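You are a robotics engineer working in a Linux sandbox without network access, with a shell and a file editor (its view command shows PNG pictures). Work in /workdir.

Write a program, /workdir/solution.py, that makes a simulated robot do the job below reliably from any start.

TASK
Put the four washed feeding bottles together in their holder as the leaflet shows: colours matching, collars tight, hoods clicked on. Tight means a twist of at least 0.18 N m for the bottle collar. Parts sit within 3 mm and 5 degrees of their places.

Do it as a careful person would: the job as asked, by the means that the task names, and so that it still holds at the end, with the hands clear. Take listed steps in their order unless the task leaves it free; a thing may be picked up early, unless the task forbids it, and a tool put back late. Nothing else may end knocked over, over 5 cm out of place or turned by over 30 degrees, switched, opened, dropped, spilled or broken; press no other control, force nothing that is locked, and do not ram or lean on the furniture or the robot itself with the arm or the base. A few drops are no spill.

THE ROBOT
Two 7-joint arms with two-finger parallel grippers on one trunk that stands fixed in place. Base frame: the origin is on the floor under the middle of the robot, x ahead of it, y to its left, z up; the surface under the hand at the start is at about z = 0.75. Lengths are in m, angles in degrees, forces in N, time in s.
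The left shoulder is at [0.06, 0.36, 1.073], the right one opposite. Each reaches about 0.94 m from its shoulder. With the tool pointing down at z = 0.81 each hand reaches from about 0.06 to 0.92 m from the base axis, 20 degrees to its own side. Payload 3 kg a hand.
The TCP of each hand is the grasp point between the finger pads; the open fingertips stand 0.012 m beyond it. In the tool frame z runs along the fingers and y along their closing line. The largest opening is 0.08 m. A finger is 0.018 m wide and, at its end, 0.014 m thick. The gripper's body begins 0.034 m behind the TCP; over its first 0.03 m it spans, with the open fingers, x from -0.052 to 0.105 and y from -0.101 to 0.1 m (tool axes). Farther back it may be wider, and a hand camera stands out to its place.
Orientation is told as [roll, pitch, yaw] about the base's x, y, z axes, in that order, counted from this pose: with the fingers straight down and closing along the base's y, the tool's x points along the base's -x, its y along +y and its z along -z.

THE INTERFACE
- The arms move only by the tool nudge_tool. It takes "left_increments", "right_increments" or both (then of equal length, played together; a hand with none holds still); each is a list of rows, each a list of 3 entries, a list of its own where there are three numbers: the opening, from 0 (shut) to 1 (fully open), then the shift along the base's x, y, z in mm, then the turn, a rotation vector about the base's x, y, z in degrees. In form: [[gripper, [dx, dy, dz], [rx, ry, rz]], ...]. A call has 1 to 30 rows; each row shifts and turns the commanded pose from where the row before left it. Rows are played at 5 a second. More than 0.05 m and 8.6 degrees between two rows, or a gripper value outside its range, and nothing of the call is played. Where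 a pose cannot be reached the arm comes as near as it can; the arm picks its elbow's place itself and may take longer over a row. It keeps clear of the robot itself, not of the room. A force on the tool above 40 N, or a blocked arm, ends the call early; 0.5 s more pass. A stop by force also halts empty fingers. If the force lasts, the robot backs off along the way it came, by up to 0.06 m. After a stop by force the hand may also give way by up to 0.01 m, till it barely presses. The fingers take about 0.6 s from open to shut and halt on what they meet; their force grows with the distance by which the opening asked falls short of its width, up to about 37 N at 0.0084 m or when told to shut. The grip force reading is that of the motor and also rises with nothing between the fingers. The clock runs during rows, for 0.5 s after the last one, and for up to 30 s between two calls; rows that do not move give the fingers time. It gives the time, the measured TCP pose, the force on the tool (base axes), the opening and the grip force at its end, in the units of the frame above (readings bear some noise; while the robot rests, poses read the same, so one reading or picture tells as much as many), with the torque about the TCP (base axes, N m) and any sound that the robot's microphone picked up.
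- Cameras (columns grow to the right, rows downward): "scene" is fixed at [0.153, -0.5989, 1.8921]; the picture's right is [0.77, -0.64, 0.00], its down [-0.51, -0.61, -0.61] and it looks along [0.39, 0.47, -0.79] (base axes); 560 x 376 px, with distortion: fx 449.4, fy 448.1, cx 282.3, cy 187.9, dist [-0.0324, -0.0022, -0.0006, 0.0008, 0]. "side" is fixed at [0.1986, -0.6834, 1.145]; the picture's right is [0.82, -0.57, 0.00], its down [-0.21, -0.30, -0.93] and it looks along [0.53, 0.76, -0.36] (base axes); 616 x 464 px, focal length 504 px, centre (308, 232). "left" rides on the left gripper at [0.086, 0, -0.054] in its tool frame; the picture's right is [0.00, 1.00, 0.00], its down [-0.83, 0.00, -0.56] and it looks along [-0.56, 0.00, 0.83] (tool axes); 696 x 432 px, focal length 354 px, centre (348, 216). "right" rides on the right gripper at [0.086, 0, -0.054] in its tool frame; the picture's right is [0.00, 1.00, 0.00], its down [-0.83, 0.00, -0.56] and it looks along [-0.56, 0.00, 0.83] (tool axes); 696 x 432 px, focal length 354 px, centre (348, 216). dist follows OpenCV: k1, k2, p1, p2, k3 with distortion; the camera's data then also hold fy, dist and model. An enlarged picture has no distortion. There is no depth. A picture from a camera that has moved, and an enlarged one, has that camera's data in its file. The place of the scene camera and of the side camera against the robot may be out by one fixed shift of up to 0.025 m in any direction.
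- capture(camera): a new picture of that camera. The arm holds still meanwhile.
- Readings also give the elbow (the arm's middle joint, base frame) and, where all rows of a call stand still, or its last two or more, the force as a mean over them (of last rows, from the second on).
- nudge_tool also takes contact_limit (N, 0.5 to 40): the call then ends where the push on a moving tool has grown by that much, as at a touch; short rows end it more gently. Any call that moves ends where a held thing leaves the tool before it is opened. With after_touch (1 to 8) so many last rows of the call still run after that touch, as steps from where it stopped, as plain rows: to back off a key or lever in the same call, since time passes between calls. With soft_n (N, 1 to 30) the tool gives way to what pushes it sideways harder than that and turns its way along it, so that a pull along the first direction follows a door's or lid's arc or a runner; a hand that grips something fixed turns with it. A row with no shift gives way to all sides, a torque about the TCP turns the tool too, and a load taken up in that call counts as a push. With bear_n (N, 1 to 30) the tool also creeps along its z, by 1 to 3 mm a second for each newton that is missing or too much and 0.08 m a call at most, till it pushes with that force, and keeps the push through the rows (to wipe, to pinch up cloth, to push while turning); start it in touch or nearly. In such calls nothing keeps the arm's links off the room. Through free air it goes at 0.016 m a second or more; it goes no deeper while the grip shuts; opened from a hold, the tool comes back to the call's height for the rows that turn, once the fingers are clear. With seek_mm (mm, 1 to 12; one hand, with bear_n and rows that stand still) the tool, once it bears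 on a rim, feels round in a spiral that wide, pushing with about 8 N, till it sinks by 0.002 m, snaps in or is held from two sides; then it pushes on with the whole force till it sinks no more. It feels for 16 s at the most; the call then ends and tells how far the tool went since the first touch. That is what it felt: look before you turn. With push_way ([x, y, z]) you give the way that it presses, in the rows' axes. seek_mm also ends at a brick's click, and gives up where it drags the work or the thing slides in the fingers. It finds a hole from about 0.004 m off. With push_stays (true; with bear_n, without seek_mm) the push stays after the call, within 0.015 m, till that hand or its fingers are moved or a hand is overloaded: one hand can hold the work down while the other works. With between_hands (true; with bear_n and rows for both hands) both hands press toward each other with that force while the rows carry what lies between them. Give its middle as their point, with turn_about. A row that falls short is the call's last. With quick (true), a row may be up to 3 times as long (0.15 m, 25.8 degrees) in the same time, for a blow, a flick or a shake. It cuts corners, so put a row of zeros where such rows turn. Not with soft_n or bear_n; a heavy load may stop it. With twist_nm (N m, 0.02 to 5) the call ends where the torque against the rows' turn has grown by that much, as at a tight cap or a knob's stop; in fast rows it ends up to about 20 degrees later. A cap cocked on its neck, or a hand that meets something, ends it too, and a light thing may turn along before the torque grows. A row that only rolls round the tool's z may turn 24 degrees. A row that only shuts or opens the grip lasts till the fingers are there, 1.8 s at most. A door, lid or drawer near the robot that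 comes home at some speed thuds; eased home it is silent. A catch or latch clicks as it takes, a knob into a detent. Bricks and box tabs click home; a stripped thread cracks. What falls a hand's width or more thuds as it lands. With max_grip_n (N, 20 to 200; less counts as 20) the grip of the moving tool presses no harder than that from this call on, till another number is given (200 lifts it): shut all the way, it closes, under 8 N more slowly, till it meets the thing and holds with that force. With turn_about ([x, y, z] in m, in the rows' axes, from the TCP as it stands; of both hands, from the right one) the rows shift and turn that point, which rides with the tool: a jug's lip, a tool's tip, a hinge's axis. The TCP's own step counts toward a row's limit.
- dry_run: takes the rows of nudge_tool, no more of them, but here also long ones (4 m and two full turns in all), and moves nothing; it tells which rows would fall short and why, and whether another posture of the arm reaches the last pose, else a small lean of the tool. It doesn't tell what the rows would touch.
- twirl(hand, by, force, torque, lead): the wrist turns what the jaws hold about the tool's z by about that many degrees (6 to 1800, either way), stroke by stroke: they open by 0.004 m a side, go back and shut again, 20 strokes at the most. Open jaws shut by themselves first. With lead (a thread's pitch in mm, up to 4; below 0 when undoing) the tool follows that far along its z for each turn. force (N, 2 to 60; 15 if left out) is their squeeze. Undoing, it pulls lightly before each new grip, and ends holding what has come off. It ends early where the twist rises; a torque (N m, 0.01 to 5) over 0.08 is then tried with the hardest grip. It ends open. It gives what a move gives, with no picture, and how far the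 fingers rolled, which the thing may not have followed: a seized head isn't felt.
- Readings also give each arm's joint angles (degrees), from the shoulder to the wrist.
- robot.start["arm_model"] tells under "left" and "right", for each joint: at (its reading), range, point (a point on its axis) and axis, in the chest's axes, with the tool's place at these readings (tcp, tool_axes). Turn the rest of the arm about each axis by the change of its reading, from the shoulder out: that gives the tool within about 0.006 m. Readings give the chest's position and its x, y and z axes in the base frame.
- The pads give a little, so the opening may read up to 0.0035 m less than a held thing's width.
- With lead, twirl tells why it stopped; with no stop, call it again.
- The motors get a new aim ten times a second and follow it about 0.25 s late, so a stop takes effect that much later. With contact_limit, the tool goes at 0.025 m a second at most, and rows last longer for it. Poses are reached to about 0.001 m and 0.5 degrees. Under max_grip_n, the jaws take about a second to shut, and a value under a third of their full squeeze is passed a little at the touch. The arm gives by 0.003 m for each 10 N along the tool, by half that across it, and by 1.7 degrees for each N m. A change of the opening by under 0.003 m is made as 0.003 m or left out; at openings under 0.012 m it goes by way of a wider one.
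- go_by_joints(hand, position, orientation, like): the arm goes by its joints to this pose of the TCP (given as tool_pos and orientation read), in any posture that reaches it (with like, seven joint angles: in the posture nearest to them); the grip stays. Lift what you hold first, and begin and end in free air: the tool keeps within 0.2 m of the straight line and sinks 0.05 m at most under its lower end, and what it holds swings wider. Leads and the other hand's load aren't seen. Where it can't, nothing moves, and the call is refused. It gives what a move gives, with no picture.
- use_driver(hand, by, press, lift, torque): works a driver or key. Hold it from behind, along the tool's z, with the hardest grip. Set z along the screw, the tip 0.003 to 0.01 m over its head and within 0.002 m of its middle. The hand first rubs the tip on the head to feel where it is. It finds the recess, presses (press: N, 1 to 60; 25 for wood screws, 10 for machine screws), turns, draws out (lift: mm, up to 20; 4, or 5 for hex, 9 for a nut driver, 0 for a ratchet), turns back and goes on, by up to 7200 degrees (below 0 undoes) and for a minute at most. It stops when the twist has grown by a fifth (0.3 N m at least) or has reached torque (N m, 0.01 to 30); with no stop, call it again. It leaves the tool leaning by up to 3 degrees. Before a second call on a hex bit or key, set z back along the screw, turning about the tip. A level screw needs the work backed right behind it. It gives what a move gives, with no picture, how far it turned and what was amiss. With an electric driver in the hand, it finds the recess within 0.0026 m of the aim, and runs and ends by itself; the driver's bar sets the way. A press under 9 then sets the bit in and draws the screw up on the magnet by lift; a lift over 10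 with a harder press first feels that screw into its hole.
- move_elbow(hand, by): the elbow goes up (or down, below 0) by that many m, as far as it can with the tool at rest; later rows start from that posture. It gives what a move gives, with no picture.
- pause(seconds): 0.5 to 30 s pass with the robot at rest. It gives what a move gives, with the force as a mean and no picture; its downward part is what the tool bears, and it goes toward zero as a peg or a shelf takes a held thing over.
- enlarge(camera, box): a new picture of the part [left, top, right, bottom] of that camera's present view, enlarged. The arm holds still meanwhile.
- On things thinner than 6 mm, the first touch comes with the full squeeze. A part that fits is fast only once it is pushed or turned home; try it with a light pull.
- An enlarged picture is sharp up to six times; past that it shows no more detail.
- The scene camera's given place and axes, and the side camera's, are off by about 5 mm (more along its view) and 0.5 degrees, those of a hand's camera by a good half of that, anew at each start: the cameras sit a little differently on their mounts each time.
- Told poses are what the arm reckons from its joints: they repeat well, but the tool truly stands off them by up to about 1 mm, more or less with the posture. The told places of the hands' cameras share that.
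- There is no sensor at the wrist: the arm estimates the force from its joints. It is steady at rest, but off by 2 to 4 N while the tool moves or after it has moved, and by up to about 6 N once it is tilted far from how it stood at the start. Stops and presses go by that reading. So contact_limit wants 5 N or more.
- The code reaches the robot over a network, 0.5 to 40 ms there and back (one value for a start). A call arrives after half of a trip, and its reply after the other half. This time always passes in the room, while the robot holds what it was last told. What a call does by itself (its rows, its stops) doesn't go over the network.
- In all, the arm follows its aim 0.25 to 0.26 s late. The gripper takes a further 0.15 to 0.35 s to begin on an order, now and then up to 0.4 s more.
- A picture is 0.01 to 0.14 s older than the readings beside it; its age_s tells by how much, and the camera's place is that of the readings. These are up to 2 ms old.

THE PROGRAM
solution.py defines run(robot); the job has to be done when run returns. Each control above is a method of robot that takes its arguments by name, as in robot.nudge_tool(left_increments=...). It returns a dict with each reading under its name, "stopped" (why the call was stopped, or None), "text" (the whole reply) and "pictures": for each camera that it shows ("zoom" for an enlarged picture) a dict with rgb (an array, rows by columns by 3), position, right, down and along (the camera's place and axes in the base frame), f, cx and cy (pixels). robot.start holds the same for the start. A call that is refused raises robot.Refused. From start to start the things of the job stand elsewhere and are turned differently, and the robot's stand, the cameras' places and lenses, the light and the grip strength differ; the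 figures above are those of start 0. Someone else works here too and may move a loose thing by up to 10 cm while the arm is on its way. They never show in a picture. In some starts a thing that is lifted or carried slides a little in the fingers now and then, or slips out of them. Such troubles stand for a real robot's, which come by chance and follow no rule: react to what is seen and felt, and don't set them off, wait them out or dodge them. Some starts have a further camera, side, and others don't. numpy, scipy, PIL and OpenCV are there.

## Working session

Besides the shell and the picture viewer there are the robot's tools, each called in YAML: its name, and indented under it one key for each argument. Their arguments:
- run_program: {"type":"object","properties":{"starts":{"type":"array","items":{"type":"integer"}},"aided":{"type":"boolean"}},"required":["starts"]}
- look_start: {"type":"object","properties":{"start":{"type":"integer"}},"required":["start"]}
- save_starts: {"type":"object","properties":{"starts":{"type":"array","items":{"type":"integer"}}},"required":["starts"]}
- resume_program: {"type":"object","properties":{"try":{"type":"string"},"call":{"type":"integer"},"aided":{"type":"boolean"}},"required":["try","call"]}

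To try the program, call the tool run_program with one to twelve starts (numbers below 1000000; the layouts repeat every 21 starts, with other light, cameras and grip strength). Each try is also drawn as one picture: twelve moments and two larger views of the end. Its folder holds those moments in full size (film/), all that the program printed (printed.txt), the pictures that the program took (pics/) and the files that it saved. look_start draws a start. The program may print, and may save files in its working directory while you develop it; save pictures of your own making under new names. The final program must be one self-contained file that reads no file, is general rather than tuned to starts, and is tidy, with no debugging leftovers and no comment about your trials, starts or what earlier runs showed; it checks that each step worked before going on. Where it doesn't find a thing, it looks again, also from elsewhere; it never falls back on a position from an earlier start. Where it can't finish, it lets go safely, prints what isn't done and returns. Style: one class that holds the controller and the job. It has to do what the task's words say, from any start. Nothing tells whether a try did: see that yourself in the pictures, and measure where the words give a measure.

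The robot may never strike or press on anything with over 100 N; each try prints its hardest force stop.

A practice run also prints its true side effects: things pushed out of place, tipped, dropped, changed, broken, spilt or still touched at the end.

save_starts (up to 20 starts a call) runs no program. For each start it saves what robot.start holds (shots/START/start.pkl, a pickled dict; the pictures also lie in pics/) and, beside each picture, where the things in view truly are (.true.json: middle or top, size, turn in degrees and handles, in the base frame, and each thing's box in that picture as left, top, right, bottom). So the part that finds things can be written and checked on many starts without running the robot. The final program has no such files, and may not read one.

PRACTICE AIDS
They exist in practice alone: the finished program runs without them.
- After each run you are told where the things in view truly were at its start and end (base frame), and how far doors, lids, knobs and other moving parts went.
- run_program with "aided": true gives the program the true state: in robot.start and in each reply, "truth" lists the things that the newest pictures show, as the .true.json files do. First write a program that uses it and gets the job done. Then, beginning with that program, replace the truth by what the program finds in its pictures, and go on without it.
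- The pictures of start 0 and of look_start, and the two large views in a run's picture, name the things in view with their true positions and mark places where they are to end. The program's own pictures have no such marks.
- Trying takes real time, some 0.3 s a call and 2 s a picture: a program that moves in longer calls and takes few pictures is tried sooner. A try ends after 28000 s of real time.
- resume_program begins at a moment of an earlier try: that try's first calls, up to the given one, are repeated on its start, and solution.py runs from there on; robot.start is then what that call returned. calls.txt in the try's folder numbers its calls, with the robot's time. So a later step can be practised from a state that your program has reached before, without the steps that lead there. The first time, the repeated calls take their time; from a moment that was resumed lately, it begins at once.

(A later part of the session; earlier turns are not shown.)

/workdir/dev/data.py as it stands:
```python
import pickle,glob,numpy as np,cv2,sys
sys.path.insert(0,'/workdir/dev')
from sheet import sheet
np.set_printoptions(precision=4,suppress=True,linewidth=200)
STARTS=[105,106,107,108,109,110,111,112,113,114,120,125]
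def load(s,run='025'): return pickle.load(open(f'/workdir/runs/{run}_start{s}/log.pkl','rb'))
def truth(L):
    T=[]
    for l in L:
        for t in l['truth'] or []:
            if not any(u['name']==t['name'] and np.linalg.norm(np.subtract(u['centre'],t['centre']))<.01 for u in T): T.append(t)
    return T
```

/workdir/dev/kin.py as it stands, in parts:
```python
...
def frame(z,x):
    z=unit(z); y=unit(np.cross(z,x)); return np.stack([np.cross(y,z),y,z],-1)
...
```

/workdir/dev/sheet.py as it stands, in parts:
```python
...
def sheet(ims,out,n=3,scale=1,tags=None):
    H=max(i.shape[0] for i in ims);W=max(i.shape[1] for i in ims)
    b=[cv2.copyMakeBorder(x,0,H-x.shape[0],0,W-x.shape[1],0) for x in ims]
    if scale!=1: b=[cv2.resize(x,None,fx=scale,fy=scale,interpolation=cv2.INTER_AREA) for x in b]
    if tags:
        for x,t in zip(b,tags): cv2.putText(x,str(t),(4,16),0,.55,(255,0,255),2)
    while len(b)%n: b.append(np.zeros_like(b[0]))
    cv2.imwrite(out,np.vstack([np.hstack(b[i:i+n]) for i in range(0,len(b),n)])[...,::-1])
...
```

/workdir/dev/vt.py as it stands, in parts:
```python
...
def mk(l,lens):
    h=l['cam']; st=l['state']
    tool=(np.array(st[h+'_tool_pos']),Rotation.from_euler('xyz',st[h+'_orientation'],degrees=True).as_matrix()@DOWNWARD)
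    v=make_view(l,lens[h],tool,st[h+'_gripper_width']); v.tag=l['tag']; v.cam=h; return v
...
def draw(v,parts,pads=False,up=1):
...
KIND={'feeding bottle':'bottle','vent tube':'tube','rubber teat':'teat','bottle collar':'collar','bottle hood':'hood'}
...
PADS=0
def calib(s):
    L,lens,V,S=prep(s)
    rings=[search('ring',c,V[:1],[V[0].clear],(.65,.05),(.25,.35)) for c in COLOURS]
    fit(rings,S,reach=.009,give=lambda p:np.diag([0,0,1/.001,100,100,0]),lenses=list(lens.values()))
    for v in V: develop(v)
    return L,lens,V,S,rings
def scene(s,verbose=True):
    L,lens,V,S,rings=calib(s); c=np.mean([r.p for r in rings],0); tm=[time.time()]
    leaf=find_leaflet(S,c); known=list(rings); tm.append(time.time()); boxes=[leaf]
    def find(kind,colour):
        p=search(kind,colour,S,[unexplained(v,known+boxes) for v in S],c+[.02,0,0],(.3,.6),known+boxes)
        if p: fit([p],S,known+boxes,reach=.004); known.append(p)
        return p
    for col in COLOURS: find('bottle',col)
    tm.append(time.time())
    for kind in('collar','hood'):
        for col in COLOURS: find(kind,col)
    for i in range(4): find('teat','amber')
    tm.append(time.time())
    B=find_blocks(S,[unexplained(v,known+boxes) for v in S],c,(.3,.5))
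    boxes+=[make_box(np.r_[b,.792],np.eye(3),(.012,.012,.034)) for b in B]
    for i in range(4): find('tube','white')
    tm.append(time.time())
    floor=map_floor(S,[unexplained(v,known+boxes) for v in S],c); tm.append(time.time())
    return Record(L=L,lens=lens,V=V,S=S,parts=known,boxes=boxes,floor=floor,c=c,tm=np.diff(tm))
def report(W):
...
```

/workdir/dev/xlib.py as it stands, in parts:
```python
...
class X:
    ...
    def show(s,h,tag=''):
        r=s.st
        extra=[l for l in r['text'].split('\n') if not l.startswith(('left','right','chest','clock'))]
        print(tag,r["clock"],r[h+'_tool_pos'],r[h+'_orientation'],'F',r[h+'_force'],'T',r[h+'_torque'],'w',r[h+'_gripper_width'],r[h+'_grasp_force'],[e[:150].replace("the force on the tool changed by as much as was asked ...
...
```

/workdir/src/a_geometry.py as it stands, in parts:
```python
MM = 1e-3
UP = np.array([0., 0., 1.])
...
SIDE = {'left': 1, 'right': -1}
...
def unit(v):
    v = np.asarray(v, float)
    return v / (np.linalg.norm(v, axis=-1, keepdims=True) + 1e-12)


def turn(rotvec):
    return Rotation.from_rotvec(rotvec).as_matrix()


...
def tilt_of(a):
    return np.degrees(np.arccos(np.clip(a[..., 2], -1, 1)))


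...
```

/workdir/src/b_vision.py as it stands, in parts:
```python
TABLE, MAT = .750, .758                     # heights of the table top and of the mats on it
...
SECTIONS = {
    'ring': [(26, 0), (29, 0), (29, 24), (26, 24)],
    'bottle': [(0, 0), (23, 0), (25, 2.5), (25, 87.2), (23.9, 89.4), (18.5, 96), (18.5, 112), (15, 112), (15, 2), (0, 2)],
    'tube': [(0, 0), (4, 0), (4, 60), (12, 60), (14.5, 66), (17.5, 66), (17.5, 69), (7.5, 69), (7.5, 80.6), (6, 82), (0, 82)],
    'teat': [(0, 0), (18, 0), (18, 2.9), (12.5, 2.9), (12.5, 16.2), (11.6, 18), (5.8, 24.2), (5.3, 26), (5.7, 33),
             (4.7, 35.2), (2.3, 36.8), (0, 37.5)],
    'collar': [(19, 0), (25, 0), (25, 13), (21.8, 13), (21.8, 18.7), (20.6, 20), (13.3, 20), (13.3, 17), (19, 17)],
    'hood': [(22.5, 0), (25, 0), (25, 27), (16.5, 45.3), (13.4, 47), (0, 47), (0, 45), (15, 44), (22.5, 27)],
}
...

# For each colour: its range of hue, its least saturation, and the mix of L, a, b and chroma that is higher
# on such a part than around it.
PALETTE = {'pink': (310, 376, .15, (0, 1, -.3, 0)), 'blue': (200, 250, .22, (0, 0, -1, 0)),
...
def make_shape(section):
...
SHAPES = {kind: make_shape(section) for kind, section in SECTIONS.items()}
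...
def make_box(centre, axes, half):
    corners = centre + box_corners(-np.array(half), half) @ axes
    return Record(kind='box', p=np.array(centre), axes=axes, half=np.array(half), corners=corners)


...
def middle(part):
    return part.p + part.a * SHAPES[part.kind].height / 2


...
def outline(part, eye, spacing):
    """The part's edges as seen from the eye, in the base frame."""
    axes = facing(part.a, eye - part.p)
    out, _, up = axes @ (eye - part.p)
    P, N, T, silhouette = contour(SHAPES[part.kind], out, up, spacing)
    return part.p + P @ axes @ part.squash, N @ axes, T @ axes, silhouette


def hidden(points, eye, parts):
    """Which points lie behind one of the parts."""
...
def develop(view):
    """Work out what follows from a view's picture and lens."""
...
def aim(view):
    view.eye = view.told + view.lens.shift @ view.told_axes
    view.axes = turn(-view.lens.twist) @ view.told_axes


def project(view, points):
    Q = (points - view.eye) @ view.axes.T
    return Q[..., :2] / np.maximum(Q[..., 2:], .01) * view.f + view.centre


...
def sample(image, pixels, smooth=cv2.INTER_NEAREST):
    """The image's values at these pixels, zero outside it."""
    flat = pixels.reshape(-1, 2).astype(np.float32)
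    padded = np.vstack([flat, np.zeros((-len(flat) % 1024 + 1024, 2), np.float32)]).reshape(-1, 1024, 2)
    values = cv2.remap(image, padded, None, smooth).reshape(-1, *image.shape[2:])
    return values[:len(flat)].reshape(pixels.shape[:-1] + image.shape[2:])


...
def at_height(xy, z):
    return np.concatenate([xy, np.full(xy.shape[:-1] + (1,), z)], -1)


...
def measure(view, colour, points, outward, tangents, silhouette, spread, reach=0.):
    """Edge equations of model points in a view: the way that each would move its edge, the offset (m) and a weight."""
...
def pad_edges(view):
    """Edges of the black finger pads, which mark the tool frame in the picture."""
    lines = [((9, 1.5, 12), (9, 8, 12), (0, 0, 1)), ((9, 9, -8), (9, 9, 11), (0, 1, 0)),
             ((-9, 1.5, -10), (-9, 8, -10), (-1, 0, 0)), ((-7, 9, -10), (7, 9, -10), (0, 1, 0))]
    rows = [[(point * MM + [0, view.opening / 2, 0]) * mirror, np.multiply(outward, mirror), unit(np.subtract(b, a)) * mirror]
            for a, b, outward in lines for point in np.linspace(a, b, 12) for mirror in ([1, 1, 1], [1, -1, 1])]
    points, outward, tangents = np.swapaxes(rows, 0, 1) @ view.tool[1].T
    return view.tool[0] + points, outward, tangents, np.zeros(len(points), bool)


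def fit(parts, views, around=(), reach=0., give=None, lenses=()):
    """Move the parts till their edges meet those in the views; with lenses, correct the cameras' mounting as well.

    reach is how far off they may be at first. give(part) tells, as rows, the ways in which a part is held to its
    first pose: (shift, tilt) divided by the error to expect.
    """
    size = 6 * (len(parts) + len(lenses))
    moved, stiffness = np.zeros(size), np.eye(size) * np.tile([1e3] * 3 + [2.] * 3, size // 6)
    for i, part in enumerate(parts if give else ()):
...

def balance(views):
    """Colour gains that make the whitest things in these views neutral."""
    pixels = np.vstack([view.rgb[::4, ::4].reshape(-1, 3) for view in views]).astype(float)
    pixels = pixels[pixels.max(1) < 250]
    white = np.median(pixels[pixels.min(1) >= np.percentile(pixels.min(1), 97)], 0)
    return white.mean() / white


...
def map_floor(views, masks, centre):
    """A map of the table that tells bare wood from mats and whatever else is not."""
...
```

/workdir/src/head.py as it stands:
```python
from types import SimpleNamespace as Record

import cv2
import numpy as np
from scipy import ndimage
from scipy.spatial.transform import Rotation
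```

```bash
cd /workdir && python3 - <<'E'
s=open('src/b_vision.py').read()
i,j=s.index('def fit('),s.index('def balance')
s=s[:i]+'''def visible_edges(part, view, others):
    """The part's edges that neither the fingers nor other things hide, or None if too few show."""
    far = np.linalg.norm(view.eye - middle(part))
    if np.any(np.abs(project(view, middle(part)) - view.centre) > view.centre + view.f * .03 / far):
        return None
    edges = outline(part, view.eye, max(MM, far / 150))
    keep = sample(view.clear, project(view, edges[0])) > 0
    keep &= ~hidden(edges[0], view.eye, [other for other in others if other is not part])
    return [column[keep] for column in edges] if edges[3][keep].sum() >= 10 else None


def shift_parts(parts, shift, twist, pivot):
    for part in parts:
        part.p, part.a = pivot + shift + turn(twist) @ (part.p - pivot), turn(twist) @ part.a


def fit(groups, views, around=(), reach=0., doubt=(30, 30, 30, 40, 40, 40), frame=None, lenses=()):
    """Move each rigid group of parts till its edges meet those in the views; correct the given lenses as well.

    reach is how far off the groups may be at first. doubt tells the errors to expect in their place (mm) and
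    turn (degrees), in the base axes about their middles, or else in the frame, which is a place and its axes.
    """
    count, parts = len(groups), sum(groups, [])
    pivots = [frame[0] if frame else np.mean([middle(part) for part in group], 0) for group in groups]
    firm = np.kron(np.eye(2), frame[1] if frame else np.eye(3)) / np.r_[np.multiply(doubt[:3], MM), np.radians(doubt[3:])]
    stiffness = block_diag(*[firm @ firm.T] * count, *[np.diag([.003 ** -2] * 3 + [.006 ** -2] * 3)] * len(lenses))
    moved = np.concatenate([np.zeros(6 * count)] + [np.r_[lens.shift, lens.twist] for lens in lenses])
    for coarse, spread in [(reach * k, 2.5) for k in (1, .6) if reach] + [(0, s) for s in (1.5, 1, .7, .5, .4, .3)]:
        H, g, support = stiffness.copy(), -stiffness @ moved, {id(part): np.zeros(2) for part in parts}
        for view in views:
            slots = [6 * (count + k) for k, lens in enumerate(lenses) if lens is view.lens]
            items = [(i, part, visible_edges(part, view, [*parts, *around])) for i in range(count) for part in groups[i]]
            for i, part, edges in items + [(0, None, pad_edges(view))] * len(slots) * PADS:
                if edges is None:
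                    continue
                ways, offsets, weights = measure(view, part and part.colour, *edges, spread * MM, coarse * bool(part))
                J = np.zeros((len(ways), len(moved)))
                if part:
                    J[:, 6 * i:6 * i + 6] = np.c_[ways, np.cross(edges[0] - pivots[i], ways)]
                    support[id(part)] += weights[edges[3]].sum(), edges[3].sum()
                for k in slots:
                    J[:, k:k + 6] = -np.c_[ways @ view.axes.T, np.cross(edges[0] - view.eye, ways) @ view.axes.T]
                weights = weights / (.01 * np.linalg.norm(edges[0] - view.eye, axis=1)) ** 2
                H += J.T @ (J * weights[:, None])
                g += J.T @ (weights * offsets)
        step = np.linalg.solve(H, g)
        moved += step
        for i, (shift, twist) in enumerate(step.reshape(-1, 2, 3)[:count]):
            shift_parts(groups[i], shift, twist, pivots[i])
            pivots[i] = pivots[i] + shift
        for lens, (shift, twist) in zip(lenses, moved.reshape(-1, 2, 3)[count:]):
            lens.shift, lens.twist = shift.copy(), twist.copy()
        for view in views:
            aim(view)
    for part in parts:
        part.quality = support[id(part)][0] / (support[id(part)][1] + 5)


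'''+s[j:]
s+='''

def holder_base(rings):
    """The plate under the rings, as a box."""
    row = unit((rings[0].p - rings[-1].p) * [1, 1, 0])
    centre = at_height(np.mean([ring.p[:2] for ring in rings], 0), TABLE + 5 * MM)
    return make_box(centre, np.array([np.cross(row, UP), row, UP]), (.04, .153, .005))
'''
open('src/b_vision.py','w').write(s)
s=open('src/head.py').read().replace("from scipy.spatial","from scipy.linalg import block_diag\nfrom scipy.spatial");open('src/head.py','w').write(s)
s=open('dev/vt.py').read()
s=s.replace("fit(rings,S,reach=.009,give=lambda p:np.diag([0,0,1/.001,100,100,0]),lenses=list(lens.values()))","fit([[r] for r in rings],S,reach=.009,doubt=(9,9,.5,.3,.3,1),lenses=list(lens.values()))")
s=s.replace("boxes=[leaf]","boxes=[leaf,holder_base(rings)]").replace("fit([p],S,","fit([[p]],S,")
s=s.replace("    floor=map_floor(S,","    fit([[p] for p in known if p.quality>.3],S,boxes,doubt=(3,3,1,3,3,3),lenses=list(lens.values())); [develop(v) for v in V]\n    floor=map_floor(S,")
open('dev/vt.py','w').write(s)
E
cat > /tmp/t.py <<'E'
exec(open('/workdir/dev/vt.py').read())
import collections
D=collections.defaultdict(list); PD=[]
for s in [int(a) for a in sys.argv[1:]] or STARTS:
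    W=scene(s)
    print(s,W.tm.round(1),'blocks',len(W.boxes)-2,' '.join(f'{p.kind[0]}{p.score*100:.0f}/{p.quality*100:.0f}' for p in W.parts[-4:]),*[r for r in report(W) if 'tube' in r],sep=' | ',flush=True)
    pickle.dump((W.lens,W.parts,W.boxes,W.floor,W.c),open(f'/tmp/scene{s}.pkl','wb'))
E
python3 /tmp/t.py 105 106 107 108 109 110 > /tmp/o1 & python3 /tmp/t.py 111 112 113 114 120 125 > /tmp/o2; wait; cat /tmp/o1 /tmp/o2
```

```text
105 | [0.5 2.7 8.  8.5 7.8] | blocks | 4 | t87/75 t84/71 t65/30 t47/22 | tube [0.515, 0.43, 0.77] e[ 2.4 -7.9 17.6] tilt 112/78 q0.30 | tube [0.73, 0.535, 0.77] e[  8.6 -15.8   6. ] tilt 73/78 q0.22
106 | [ 0.4  6.8 10.5  8.5 14.3] | blocks | 5 | t84/66 t71/49 t54/20 t54/32 | tube [0.527, 0.425, 0.77] e[-2.5  1.1 19.4] tilt 105/78 q0.49 | tube [0.531, 0.286, 0.77] e[-117.8  -28.    18.2] tilt 127/78 q0.20 | tube [0.634, 0.444, 0.767] e[-5.1 -6.  24. ] tilt 128/71 q0.32 | tube [0.781, 0.322, 0.791] e[-1.8  1.2  1.9] tilt 0/0 q0.66
107 | [ 0.4  3.8 15.3 13.5  8.2] | blocks | 4 | t69/66 t52/15 t92/76 t52/27 | tube [0.655, 0.505, 0.77] e[-3.8 -8.3 13.3] tilt 126/78 q0.15 | tube [0.604, 0.498, 0.77] e[-24.4   1.4   5.7] tilt 82/78 q0.27
108 | [ 0.5  5.4 10.4  6.9 15.9] | blocks | 5 | t84/68 t94/76 t86/86 t54/12 | tube [0.399, 0.464, 0.765] e[141.4  -6.2   5.9] tilt 77/69 q0.86 | tube [0.792, 0.355, 0.791] e[-0.7  2.2  1.7] tilt 0/0 q0.68
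109 | [ 0.5  8.2 11.5 10.4 11.9] | blocks | 4 | t74/71 t48/19 t92/66 t45/13 | tube [0.578, 0.336, 0.77] e[-1.  -6.6  8. ] tilt 112/78 q0.19 | tube [0.468, 0.4, 0.77] e[-29.2  24.1  -7.4] tilt 100/78 q0.71 | tube [0.476, 0.3, 0.77] e[23.2 76.6 22.1] tilt 141/78 q0.13
110 | [ 0.6  5.  12.  11.2  7.6] | blocks | 3 | t95/79 t93/72 t92/75 t73/65 | tube [0.405, 0.437, 0.77] e[-2.8  0.7 -2.3] tilt 76/78 q0.65
111 | [ 0.5  5.2 10.6 11.7  7.9] | blocks | 4 | t79/64 t55/23 t54/36 t53/16 | tube [0.451, 0.218, 0.77] e[-9.7 11.3 10.9] tilt 115/78 q0.23 | tube [0.55, 0.257, 0.77] e[-33.2  -5.3  -5.1] tilt 101/78 q0.36 | tube [0.544, 0.181, 0.768] e[ 1.3  7.1 17.6] tilt 128/73 q0.16
112 | [ 0.5  2.7 13.   7.5 13.6] | blocks | 6 | t84/53 t91/62 t91/72 t80/39
113 | [ 0.6  2.7 10.4  7.9  6.6] | blocks | 5 | t92/72 t81/56 t67/28 t66/29 | tube [0.556, 0.248, 0.77] e[ 2.5 -5.  20.7] tilt 110/78 q0.28 | tube [0.551, 0.346, 0.77] e[  4.4 -12.3  26.3] tilt 120/78 q0.29
114 | [ 0.6  5.1 11.1 11.4 17.8] | blocks | 3 | t76/38 t71/27 t48/24 t46/12 | tube [0.749, 0.22, 0.77] e[-96.8 -27.3  37.4] tilt 8/78 q0.38 | tube [0.654, 0.197, 0.807] e[-1.8 -4.3  0.4] tilt 8/0 q0.38 | tube [0.549, 0.345, 0.77] e[  2.5 -11.2  -1.3] tilt 118/78 q0.24 | tube [0.906, 0.189, 0.762] e[ 16.6 -24.7   0.7] tilt 88/78 q0.27
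120 | [ 0.5  5.3  9.4  8.4 15.1] | blocks | 4 | t85/58 t90/60 t47/16 t40/18 | tube [0.696, 0.551, 0.769] e[-0.8 -6.5 15. ] tilt 116/77 q0.18 | tube [0.698, 0.404, 0.77] e[ 17.5 -20.8  17.6] tilt 114/78 q0.16
125 | [ 1.1  2.9 14.8  7.5 10.8] | blocks | 5 | t94/77 t93/69 t93/69 t92/76
```

```bash
cd /workdir && cat >> dev/vt.py <<'E'
def loadscene(s):
    lens,parts,boxes,floor,c=pickle.load(open(f'/tmp/scene{s}.pkl','rb')); L=load(s); V=[mk(l,lens) for l in L]
    return Record(L=L,lens=lens,V=V,S=[v for v in V if not v.tag.startswith('close')],parts=parts,boxes=boxes,floor=floor,c=c)
E
cat > /tmp/t3.py <<'E'
exec(open('/workdir/dev/vt.py').read())
import collections
U=[]; ims=collections.defaultdict(list)
for s in STARTS:
    W=loadscene(s)
    print(s,*[(l.shift/MM).round(1) for l in W.lens.values()],*[(l.twist/MM).round(1) for l in W.lens.values()],end=' ')
    for h in SIDE:
        vs=[v for v in W.S if v.cam==h]
        # rectify the pad's faces: plane x=9 (y,z) and plane z=-8 (y,x)
        for sg in(1,-1):
            y,z=np.meshgrid(np.arange(-4,20,.1),np.arange(16,-30,-.1))
            im=np.mean([sample(v.lab[...,0],project(v,v.tool[0]+np.stack([0*y+9,sg*(y+v.opening/2/MM),z],-1)*MM@v.tool[1].T),cv2.INTER_LINEAR) for v in vs],0)
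            ims[0].append(im)
    for v in W.V:
        if not v.tag.startswith('close'): continue
        for p in W.parts:
            if p.quality>.3 and np.linalg.norm(middle(p)-v.eye)<.2 and abs(project(v,middle(p))-v.centre).max()<140 and len(ims[p.kind,p.colour])<1:
                fit([[p]],[v],W.parts,reach=.003,doubt=(4,4,.7,2,2,2)); u=(project(v,middle(p))*3).astype(int)
                im=np.pad(draw(v,[p],up=3),((300,300),(300,300),(0,0))); ims[p.kind,p.colour].append(im[u[1]+60:u[1]+540,u[0]+90:u[0]+510])
    print()
M=np.array(ims.pop(0)); 
top=[np.argmax(np.abs(np.gradient(m[10:90,70:110].mean(1))))*-.1+15 for m in M]
back=[np.argmax(np.abs(np.gradient(m[80:200,100:160].mean(0))))*.1+6 for m in M]
bot=[np.argmax(np.gradient(m[330:455,45:65].mean(1)))*-.1-17 for m in M]
for a in(top,back,bot): print(np.round(a,1),np.median(a))
K=sorted(k for k in ims if ims[k])
sheet([np.dstack([(M.mean(0)*3).clip(0,255).astype(np.uint8)]*3)]+[ims[k][0] for k in K],'/tmp/m.png',5,.95)
E
python3 /tmp/t3.py
```

```text
105 [-1.   0.9 -7.1] [-2.   1.3 -1.2] [ 2.8 -1.   1. ] [ 0.6 -1.4  5.8] 
106 [-0.8 -0.3  0.7] [-1.6 -0.7  2.1] [-1.3  2.5 -7.3] [ 1.1  0.7 -1.6] 
107 [-2.3 -0.1 -2.9] [ 1.9 -2.1 -9.3] [ 0.3 -0.9  4.8] [-1.8 -0.1  0.6] 
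108 [ 1.4  0.4 -0.5] [ 1.1 -1.3 -1.3] [ 4.5 -5.7 -4.8] [-0.6 -0.6 -2.7] 
109 [-0.1  0.9 -1.4] [0.3 0.3 1.6] [5.1 2.2 3.1] [-0.8 -4.3  2.3] 
110 [0.1 0.6 0.6] [-0.5  0.3 -0.6] [ 0.7  3.6 -0.3] [ 0.8  2.8 -2.5] 
111 [-0.8  2.9  0.8] [-1.5 -0.1  3.3] [-3.6 -2.7  0.4] [ 0.7 -3.6  3.6] 
112 [-0.2  0.5 -4.1] [ 1.   1.3 -8.3] [-2.3  3.3  2.2] [0.  2.3 8.2] 
113 [-2.1  1.9 -1.8] [ 1.2  0.3 -2.4] [-0.8 -1.6  3.3] [0.1 2.  3.7] 
114 [ 2.7 -1.2 -6.7] [-0.1  2.2 -1.9] [-4.5  5.4 -5.5] [-1.  -8.5 -1.2] 
120 [1.1 1.2 2.7] [-0.5  0.9 -0.5] [-0.9 -0.6 -0.6] [ 0.1 -3.7 -1.4] 
125 [-0.9 -1.9 -4.2] [ 2.9  0.6 -5.2] [ 5.8 -0.2 -5.8] [ 1.5  4.2 -1.7] 
[ 7.8  7.8  8.7  8.5  9.3  9.4  8.   7.7  7.8  7.8 11.3 11.3  9.9 10.   7.4  7.1 10.5  9.2  8.9  8.9  9.5  8.1  9.3  9.1  8.5  8.9 10.   9.4  9.3  7.4  7.1  7.1  9.2  9.2  8.9  8.9 11.1 10.9  8.8
  8.6 10.8 10.8  9.5  9.1 10.1 10.2  9.1  9. ] 9.1
[ 9.7  8.8  8.5  8.5 10.  10.6 10.   9.   9.7  9.6  8.8  8.6 11.2  9.3  9.1  9.1 10.5 10.7  9.5  9.4  9.3  9.7  9.9  9.3  7.4 10.9  9.6  8.5 10.2  7.6  7.9  9.4  8.1 10.7  8.8  8.9  9.  10.6  8.5
  8.9 11.5  8.9  9.9  9.6  7.9 10.3  9.3  9.6] 9.350000000000001
[-18.7 -21.1 -20.2 -18.7 -18.5 -17.9 -17.4 -17.5 -18.5 -20.2 -17.  -20.1 -18.9 -17.1 -17.1 -17.8 -18.8 -18.4 -17.3 -17.  -17.8 -19.  -17.7 -18.5 -20.4 -19.2 -17.  -17.4 -19.7 -19.9 -22.8 -23.1 -20.1
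 -17.6 -19.3 -19.4 -20.2 -18.2 -20.2 -21.7 -17.8 -17.2 -19.5 -19.8 -18.3 -17.9 -20.4 -20. ] -18.7
```

View /tmp/m.png

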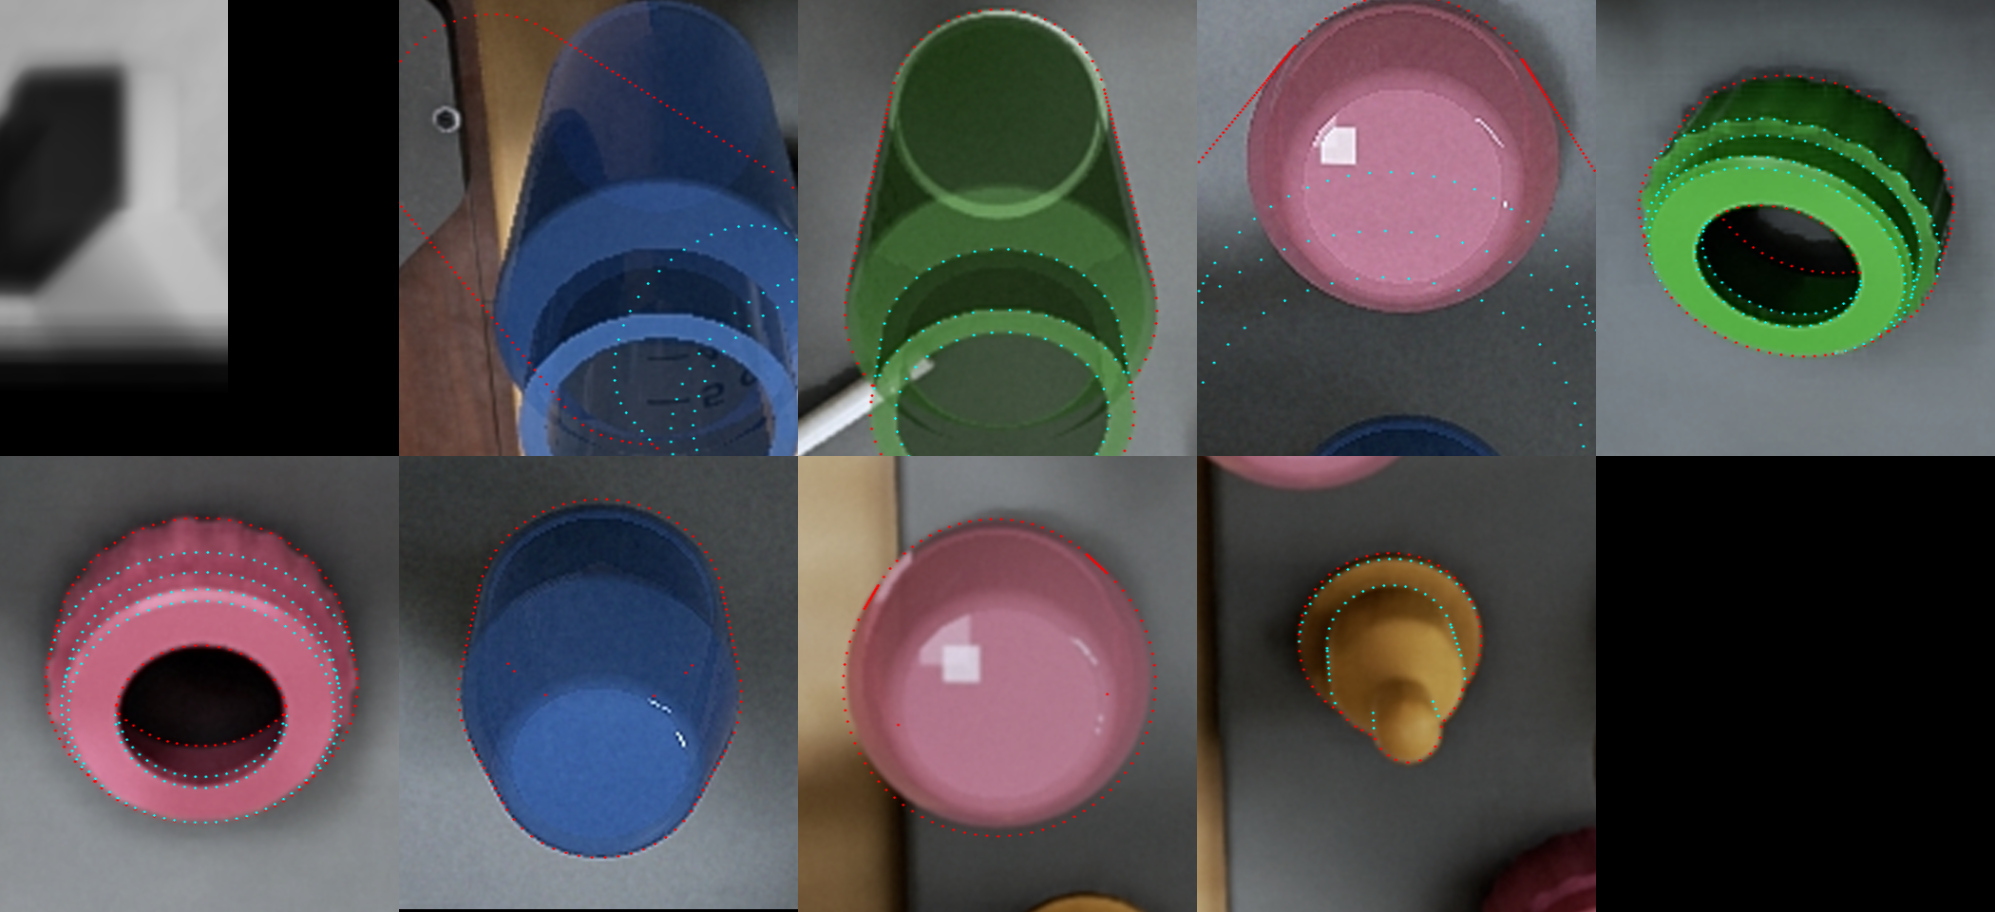

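```bash
cd /workdir && python3 - <<'E'
s=open('src/b_vision.py').read()
def rep(a,b):
    global s
    assert s.count(a)==1,(a,s.count(a)); s=s.replace(a,b)
i,j=s.index("    for coarse, spread in [(reach"),s.index("def balance")
s=s[:i]+'''    for stage in [[(reach, 2.5), (.6 * reach, 2.5)]] * bool(reach) + [[(0, 1.5), (0, 1)], [(0, .7), (0, .5), (0, .35), (0, .35)]]:
        sightings = [(view, i, part, visible_edges(part, view, [*parts, *around]))
                     for view in views for i in range(count) for part in groups[i]]
        sightings += [(view, None, None, pad_edges(view)) for view in views if lenses]
        sightings = [sighting for sighting in sightings if sighting[3]]
        for coarse, spread in stage:
            H, g, support = stiffness.copy(), -stiffness @ moved, {id(part): np.zeros(2) for part in parts}
            for view, i, part, edges in sightings:
                ways, offsets, weights = measure(view, part and part.colour, *edges, spread * MM, coarse * bool(part))
                J = np.zeros((len(ways), len(moved) // 6, 6))
                if part:
                    J[:, i] = np.c_[ways, np.cross(edges[0] - pivots[i], ways)]
                    support[id(part)] += weights[edges[3]].sum(), edges[3].sum()
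                for k in [k for k, lens in enumerate(lenses) if lens is view.lens]:
                    J[:, count + k] = -np.c_[ways @ view.axes.T, np.cross(edges[0] - view.eye, ways) @ view.axes.T]
                J, weights = J.reshape(len(ways), -1), weights / np.sum((edges[0] - view.eye) ** 2 * 1e-4, 1)
                H += J.T @ (J * weights[:, None])
                g += J.T @ (weights * offsets)
            step = np.linalg.solve(H, g).reshape(-1, 2, 3)
            moved += step.ravel()
            for view, i, part, edges in sightings:
                if part:
                    edges[0] = pivots[i] + step[i, 0] + (edges[0] - pivots[i]) @ turn(step[i, 1]).T
            for i in range(count):
                shift_parts(groups[i], *step[i], pivots[i])
                pivots[i] = pivots[i] + step[i, 0]
            for lens, (shift, twist) in zip(lenses, moved.reshape(-1, 2, 3)[count:].copy()):
                lens.shift, lens.twist = shift, twist
            for view in views:
                aim(view)
    for part in parts:
        part.quality = support[id(part)][0] / (support[id(part)][1] + 5)


'''+s[j:]
i,j=s.index("    lines = [((9, 1.5, 12)"),s.index("    rows = [[(point")
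s=s[:i]+s[j:]
rep("for a, b, outward in lines for","for a, b, outward in PAD_EDGES for")
rep("\n# For each colour:","""
# Edges of a finger pad that the hand camera sees: both ends in mm from the pad's middle, and the way outward.
PAD_EDGES = [((9, 2, 9.05), (9, 8, 9.05), (0, 0, 1)), ((9, 9.35, -4), (9, 9.35, 7), (0, 1, 0)),
             ((-9, 3, -5.7), (-9, 7.5, -5.7), (-1, 0, 0)), ((-7, 8.3, -5.7), (6, 8.3, -5.7), (0, 1, 0))]

# For each colour:""")
rep("[(22.5, 0), (25, 0), (25, 27), (16.5, 45.3), (13.4, 47), (0, 47), (0, 45), (15, 44), (22.5, 27)]","[(22.5, 0), (24.4, 0), (24.4, 27), (16.5, 45.3), (13.4, 47), (0, 47), (0, 45), (15, 44), (22.5, 27)]")
rep("[(19, 0), (25, 0), (25, 13), (21.8, 13), (21.8, 18.7), (20.6, 20), (13.3, 20), (13.3, 17), (19, 17)]","[(0, 0), (24.6, 0), (24.6, 13), (21.8, 13), (21.8, 18.7), (20.6, 20), (13.3, 20), (13.3, 1), (0, 1)]")
open('src/b_vision.py','w').write(s)
E
cat > /tmp/t3.py <<'E'
exec(open('/workdir/dev/vt.py').read())
import collections
Ws=[]
for s in STARTS:
    lens,parts,boxes,floor,c=pickle.load(open(f'/tmp/scene{s}.pkl','rb')); T=[t for t in truth(load(s)) if t['name'] in KIND]
    good=[]
    for p in parts:
        if p.kind=='tube':
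            if p.quality>.5 and p.score>.8: good.append(p)
        elif p.score>.75 and tilt_of(p.a)<7:
            p.p=middle(p)-UP*SHAPES[p.kind].height/2; p.a=UP.copy(); p.p[2]=.76 if p.kind=='ring' else .758 if p.p[2]>.754 else .75; good.append(p)
    Ws.append((s,lens,good,parts,boxes))
for it in range(4):
    N={k:[np.eye(2*len(v))*30,np.zeros(2*len(v))] for k,v in SECTIONS.items()}; PR=collections.defaultdict(list); Q=collections.defaultdict(list)
    for s,lens,good,parts,boxes in Ws:
        V=[mk(l,lens) for l in load(s)]; up=[p for p in good if p.kind!='tube']; z=[p.p[2] for p in up]
        fit([[p] for p in up],V,parts+boxes,doubt=(3,3,.1,.1,.1,.1),lenses=list(lens.values()))
        for p,zz in zip(up,z): p.p[2]=zz; p.a=UP.copy()
        tb=[[p] for p in good if p.kind=='tube']
        if tb: fit(tb,V,parts+boxes)
        for v in V:
            for p in good:
                e=visible_edges(p,v,parts+boxes)
                if not e: continue
                Q[p.kind].append(p.quality)
                ways,off,w=measure(v,p.colour,*e,.6*MM); w=w*(.15/np.linalg.norm(p.p-v.eye))**2
                d=e[0]-p.p; z=d@p.a; rad=d-np.outer(z,p.a); r=np.linalg.norm(rad,axis=1); sh=SHAPES[p.kind]
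                rz=np.c_[r,z][:,None]-sh.corners; t=np.clip((rz*sh.sides).sum(2)/((sh.sides**2).sum(1)+1e-12),0,1); k=np.linalg.norm(rz-t[...,None]*sh.sides,axis=2).argmin(1); t=t[np.arange(len(k)),k]
                g=np.c_[(ways*unit(rad)).sum(1),ways@p.a]; J=np.zeros((len(k),len(sh.corners),2)); J[np.arange(len(k)),k]+=g*(1-t)[:,None]; J[np.arange(len(k)),(k+1)%len(sh.corners)]+=g*t[:,None]
                J=J.reshape(len(k),-1); N[p.kind][0]+=J.T@(J*w[:,None]); N[p.kind][1]+=J.T@(w*off/MM)
            e=pad_edges(v); ways,off,w=measure(v,None,*e,.6*MM); o=(off/(ways*e[1]).sum(1)/MM).reshape(4,-1)
            for k in range(4): PR[k].append(np.median(o[k]))
    X=np.array([np.r_[l.shift,l.twist]/MM for W in Ws for l in W[1].values()]); print('lens mean',X.mean(0).round(2),'sd',X.std(0).round(2))
    dp=[np.median(PR[k]) for k in range(4)]; print('pads',np.round(dp,2),np.round([np.percentile(np.abs(PR[k]-dp[k]),80) for k in range(4)],2))
    PAD_EDGES=[(tuple(np.add(a,np.multiply(o,d)).round(2)),tuple(np.add(b,np.multiply(o,d)).round(2)),o) for (a,b,o),d in zip(PAD_EDGES,dp)]
    for k in SECTIONS:
        d=np.linalg.solve(*N[k]).reshape(-1,2); c=np.array(SECTIONS[k],float); d[c[:,0]==0]=0; d[c[:,1]==0,1]=0
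        SECTIONS[k]=(c+1.3*d).round(2).tolist(); SHAPES[k]=make_shape(SECTIONS[k])
    print({k:round(float(np.median(q)),2) for k,q in Q.items()},flush=True)
print(np.array([e[0] for e in PAD_EDGES]))
for k in SECTIONS: print(k,[(round(r,1),round(z,1)) for r,z in SECTIONS[k]])
E
time python3 /tmp/t3.py
```

```text
lens mean [ 0.05  0.53 -1.8   0.77 -0.37  0.29] sd [1.52 1.24 3.85 3.28 3.43 3.77]
pads [ 0.02 -0.06 -0.17  0.09] [0.82 0.46 1.31 0.45]
{'ring': 0.56, 'bottle': 0.67, 'collar': 0.57, 'hood': 0.61, 'teat': 0.56, 'tube': 0.65}
lens mean [ 0.05  0.58 -1.78  0.89 -0.38  0.25] sd [1.52 1.28 3.86 3.4  3.69 3.82]
pads [ 0.01 -0.03 -0.03  0.01] [0.82 0.46 1.34 0.46]
{'ring': 0.58, 'bottle': 0.68, 'collar': 0.61, 'hood': 0.66, 'teat': 0.59, 'tube': 0.66}
lens mean [ 0.02  0.59 -1.77  0.92 -0.3   0.27] sd [1.54 1.27 3.87 3.36 3.82 3.87]
pads [ 0.01 -0.03 -0.03  0.01] [0.82 0.47 1.32 0.45]
{'ring': 0.59, 'bottle': 0.69, 'collar': 0.61, 'hood': 0.67, 'teat': 0.6, 'tube': 0.65}
lens mean [ 0.01  0.6  -1.76  0.94 -0.26  0.28] sd [1.55 1.25 3.88 3.31 3.84 3.9 ]
pads [-0.   -0.01  0.   -0.  ] [0.77 0.46 1.25 0.42]
{'ring': 0.6, 'bottle': 0.7, 'collar': 0.62, 'hood': 0.66, 'teat': 0.59, 'tube': 0.66}
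[[ 9.    2.    9.09]
 [ 9.    9.22 -4.  ]
 [-8.77  3.   -5.7 ]
 [-7.    8.41 -5.7 ]]
ring [(26.0, 0.0), (29.1, 0.0), (29.5, 23.9), (25.6, 22.1)]
bottle [(0.0, 0.0), (22.9, 0.0), (24.9, 2.8), (24.8, 87.4), (24.1, 89.4), (18.4, 96.2), (18.5, 112.2), (14.8, 112.2), (15.0, 2.0), (0.0, 2.0)]
tube [(0.0, 0.0), (3.9, 0.0), (4.1, 59.9), (11.9, 59.8), (14.4, 65.9), (17.4, 65.8), (17.7, 69.1), (7.4, 69.0), (7.5, 80.5), (6.0, 82.2), (0.0, 82.0)]
teat [(0.0, 0.0), (17.4, 0.0), (18.1, 2.9), (12.5, 3.1), (12.4, 16.6), (11.7, 18.0), (5.7, 24.2), (5.2, 26.0), (5.6, 33.1), (4.8, 35.2), (2.3, 36.9), (0.0, 37.5)]
collar [(0.0, 0.0), (24.5, 0.0), (24.7, 12.7), (21.4, 13.0), (21.6, 18.8), (20.6, 20.1), (12.9, 20.1), (13.6, 0.9), (0.0, 1.0)]
hood [(22.5, 0.0), (24.3, 0.0), (24.3, 27.0), (16.3, 44.8), (13.2, 46.7), (0.0, 47.0), (0.0, 45.0), (15.0, 44.0), (22.5, 27.0)]
real	5m8.867s
user	8m44.406s
sys	0m0.920s
```

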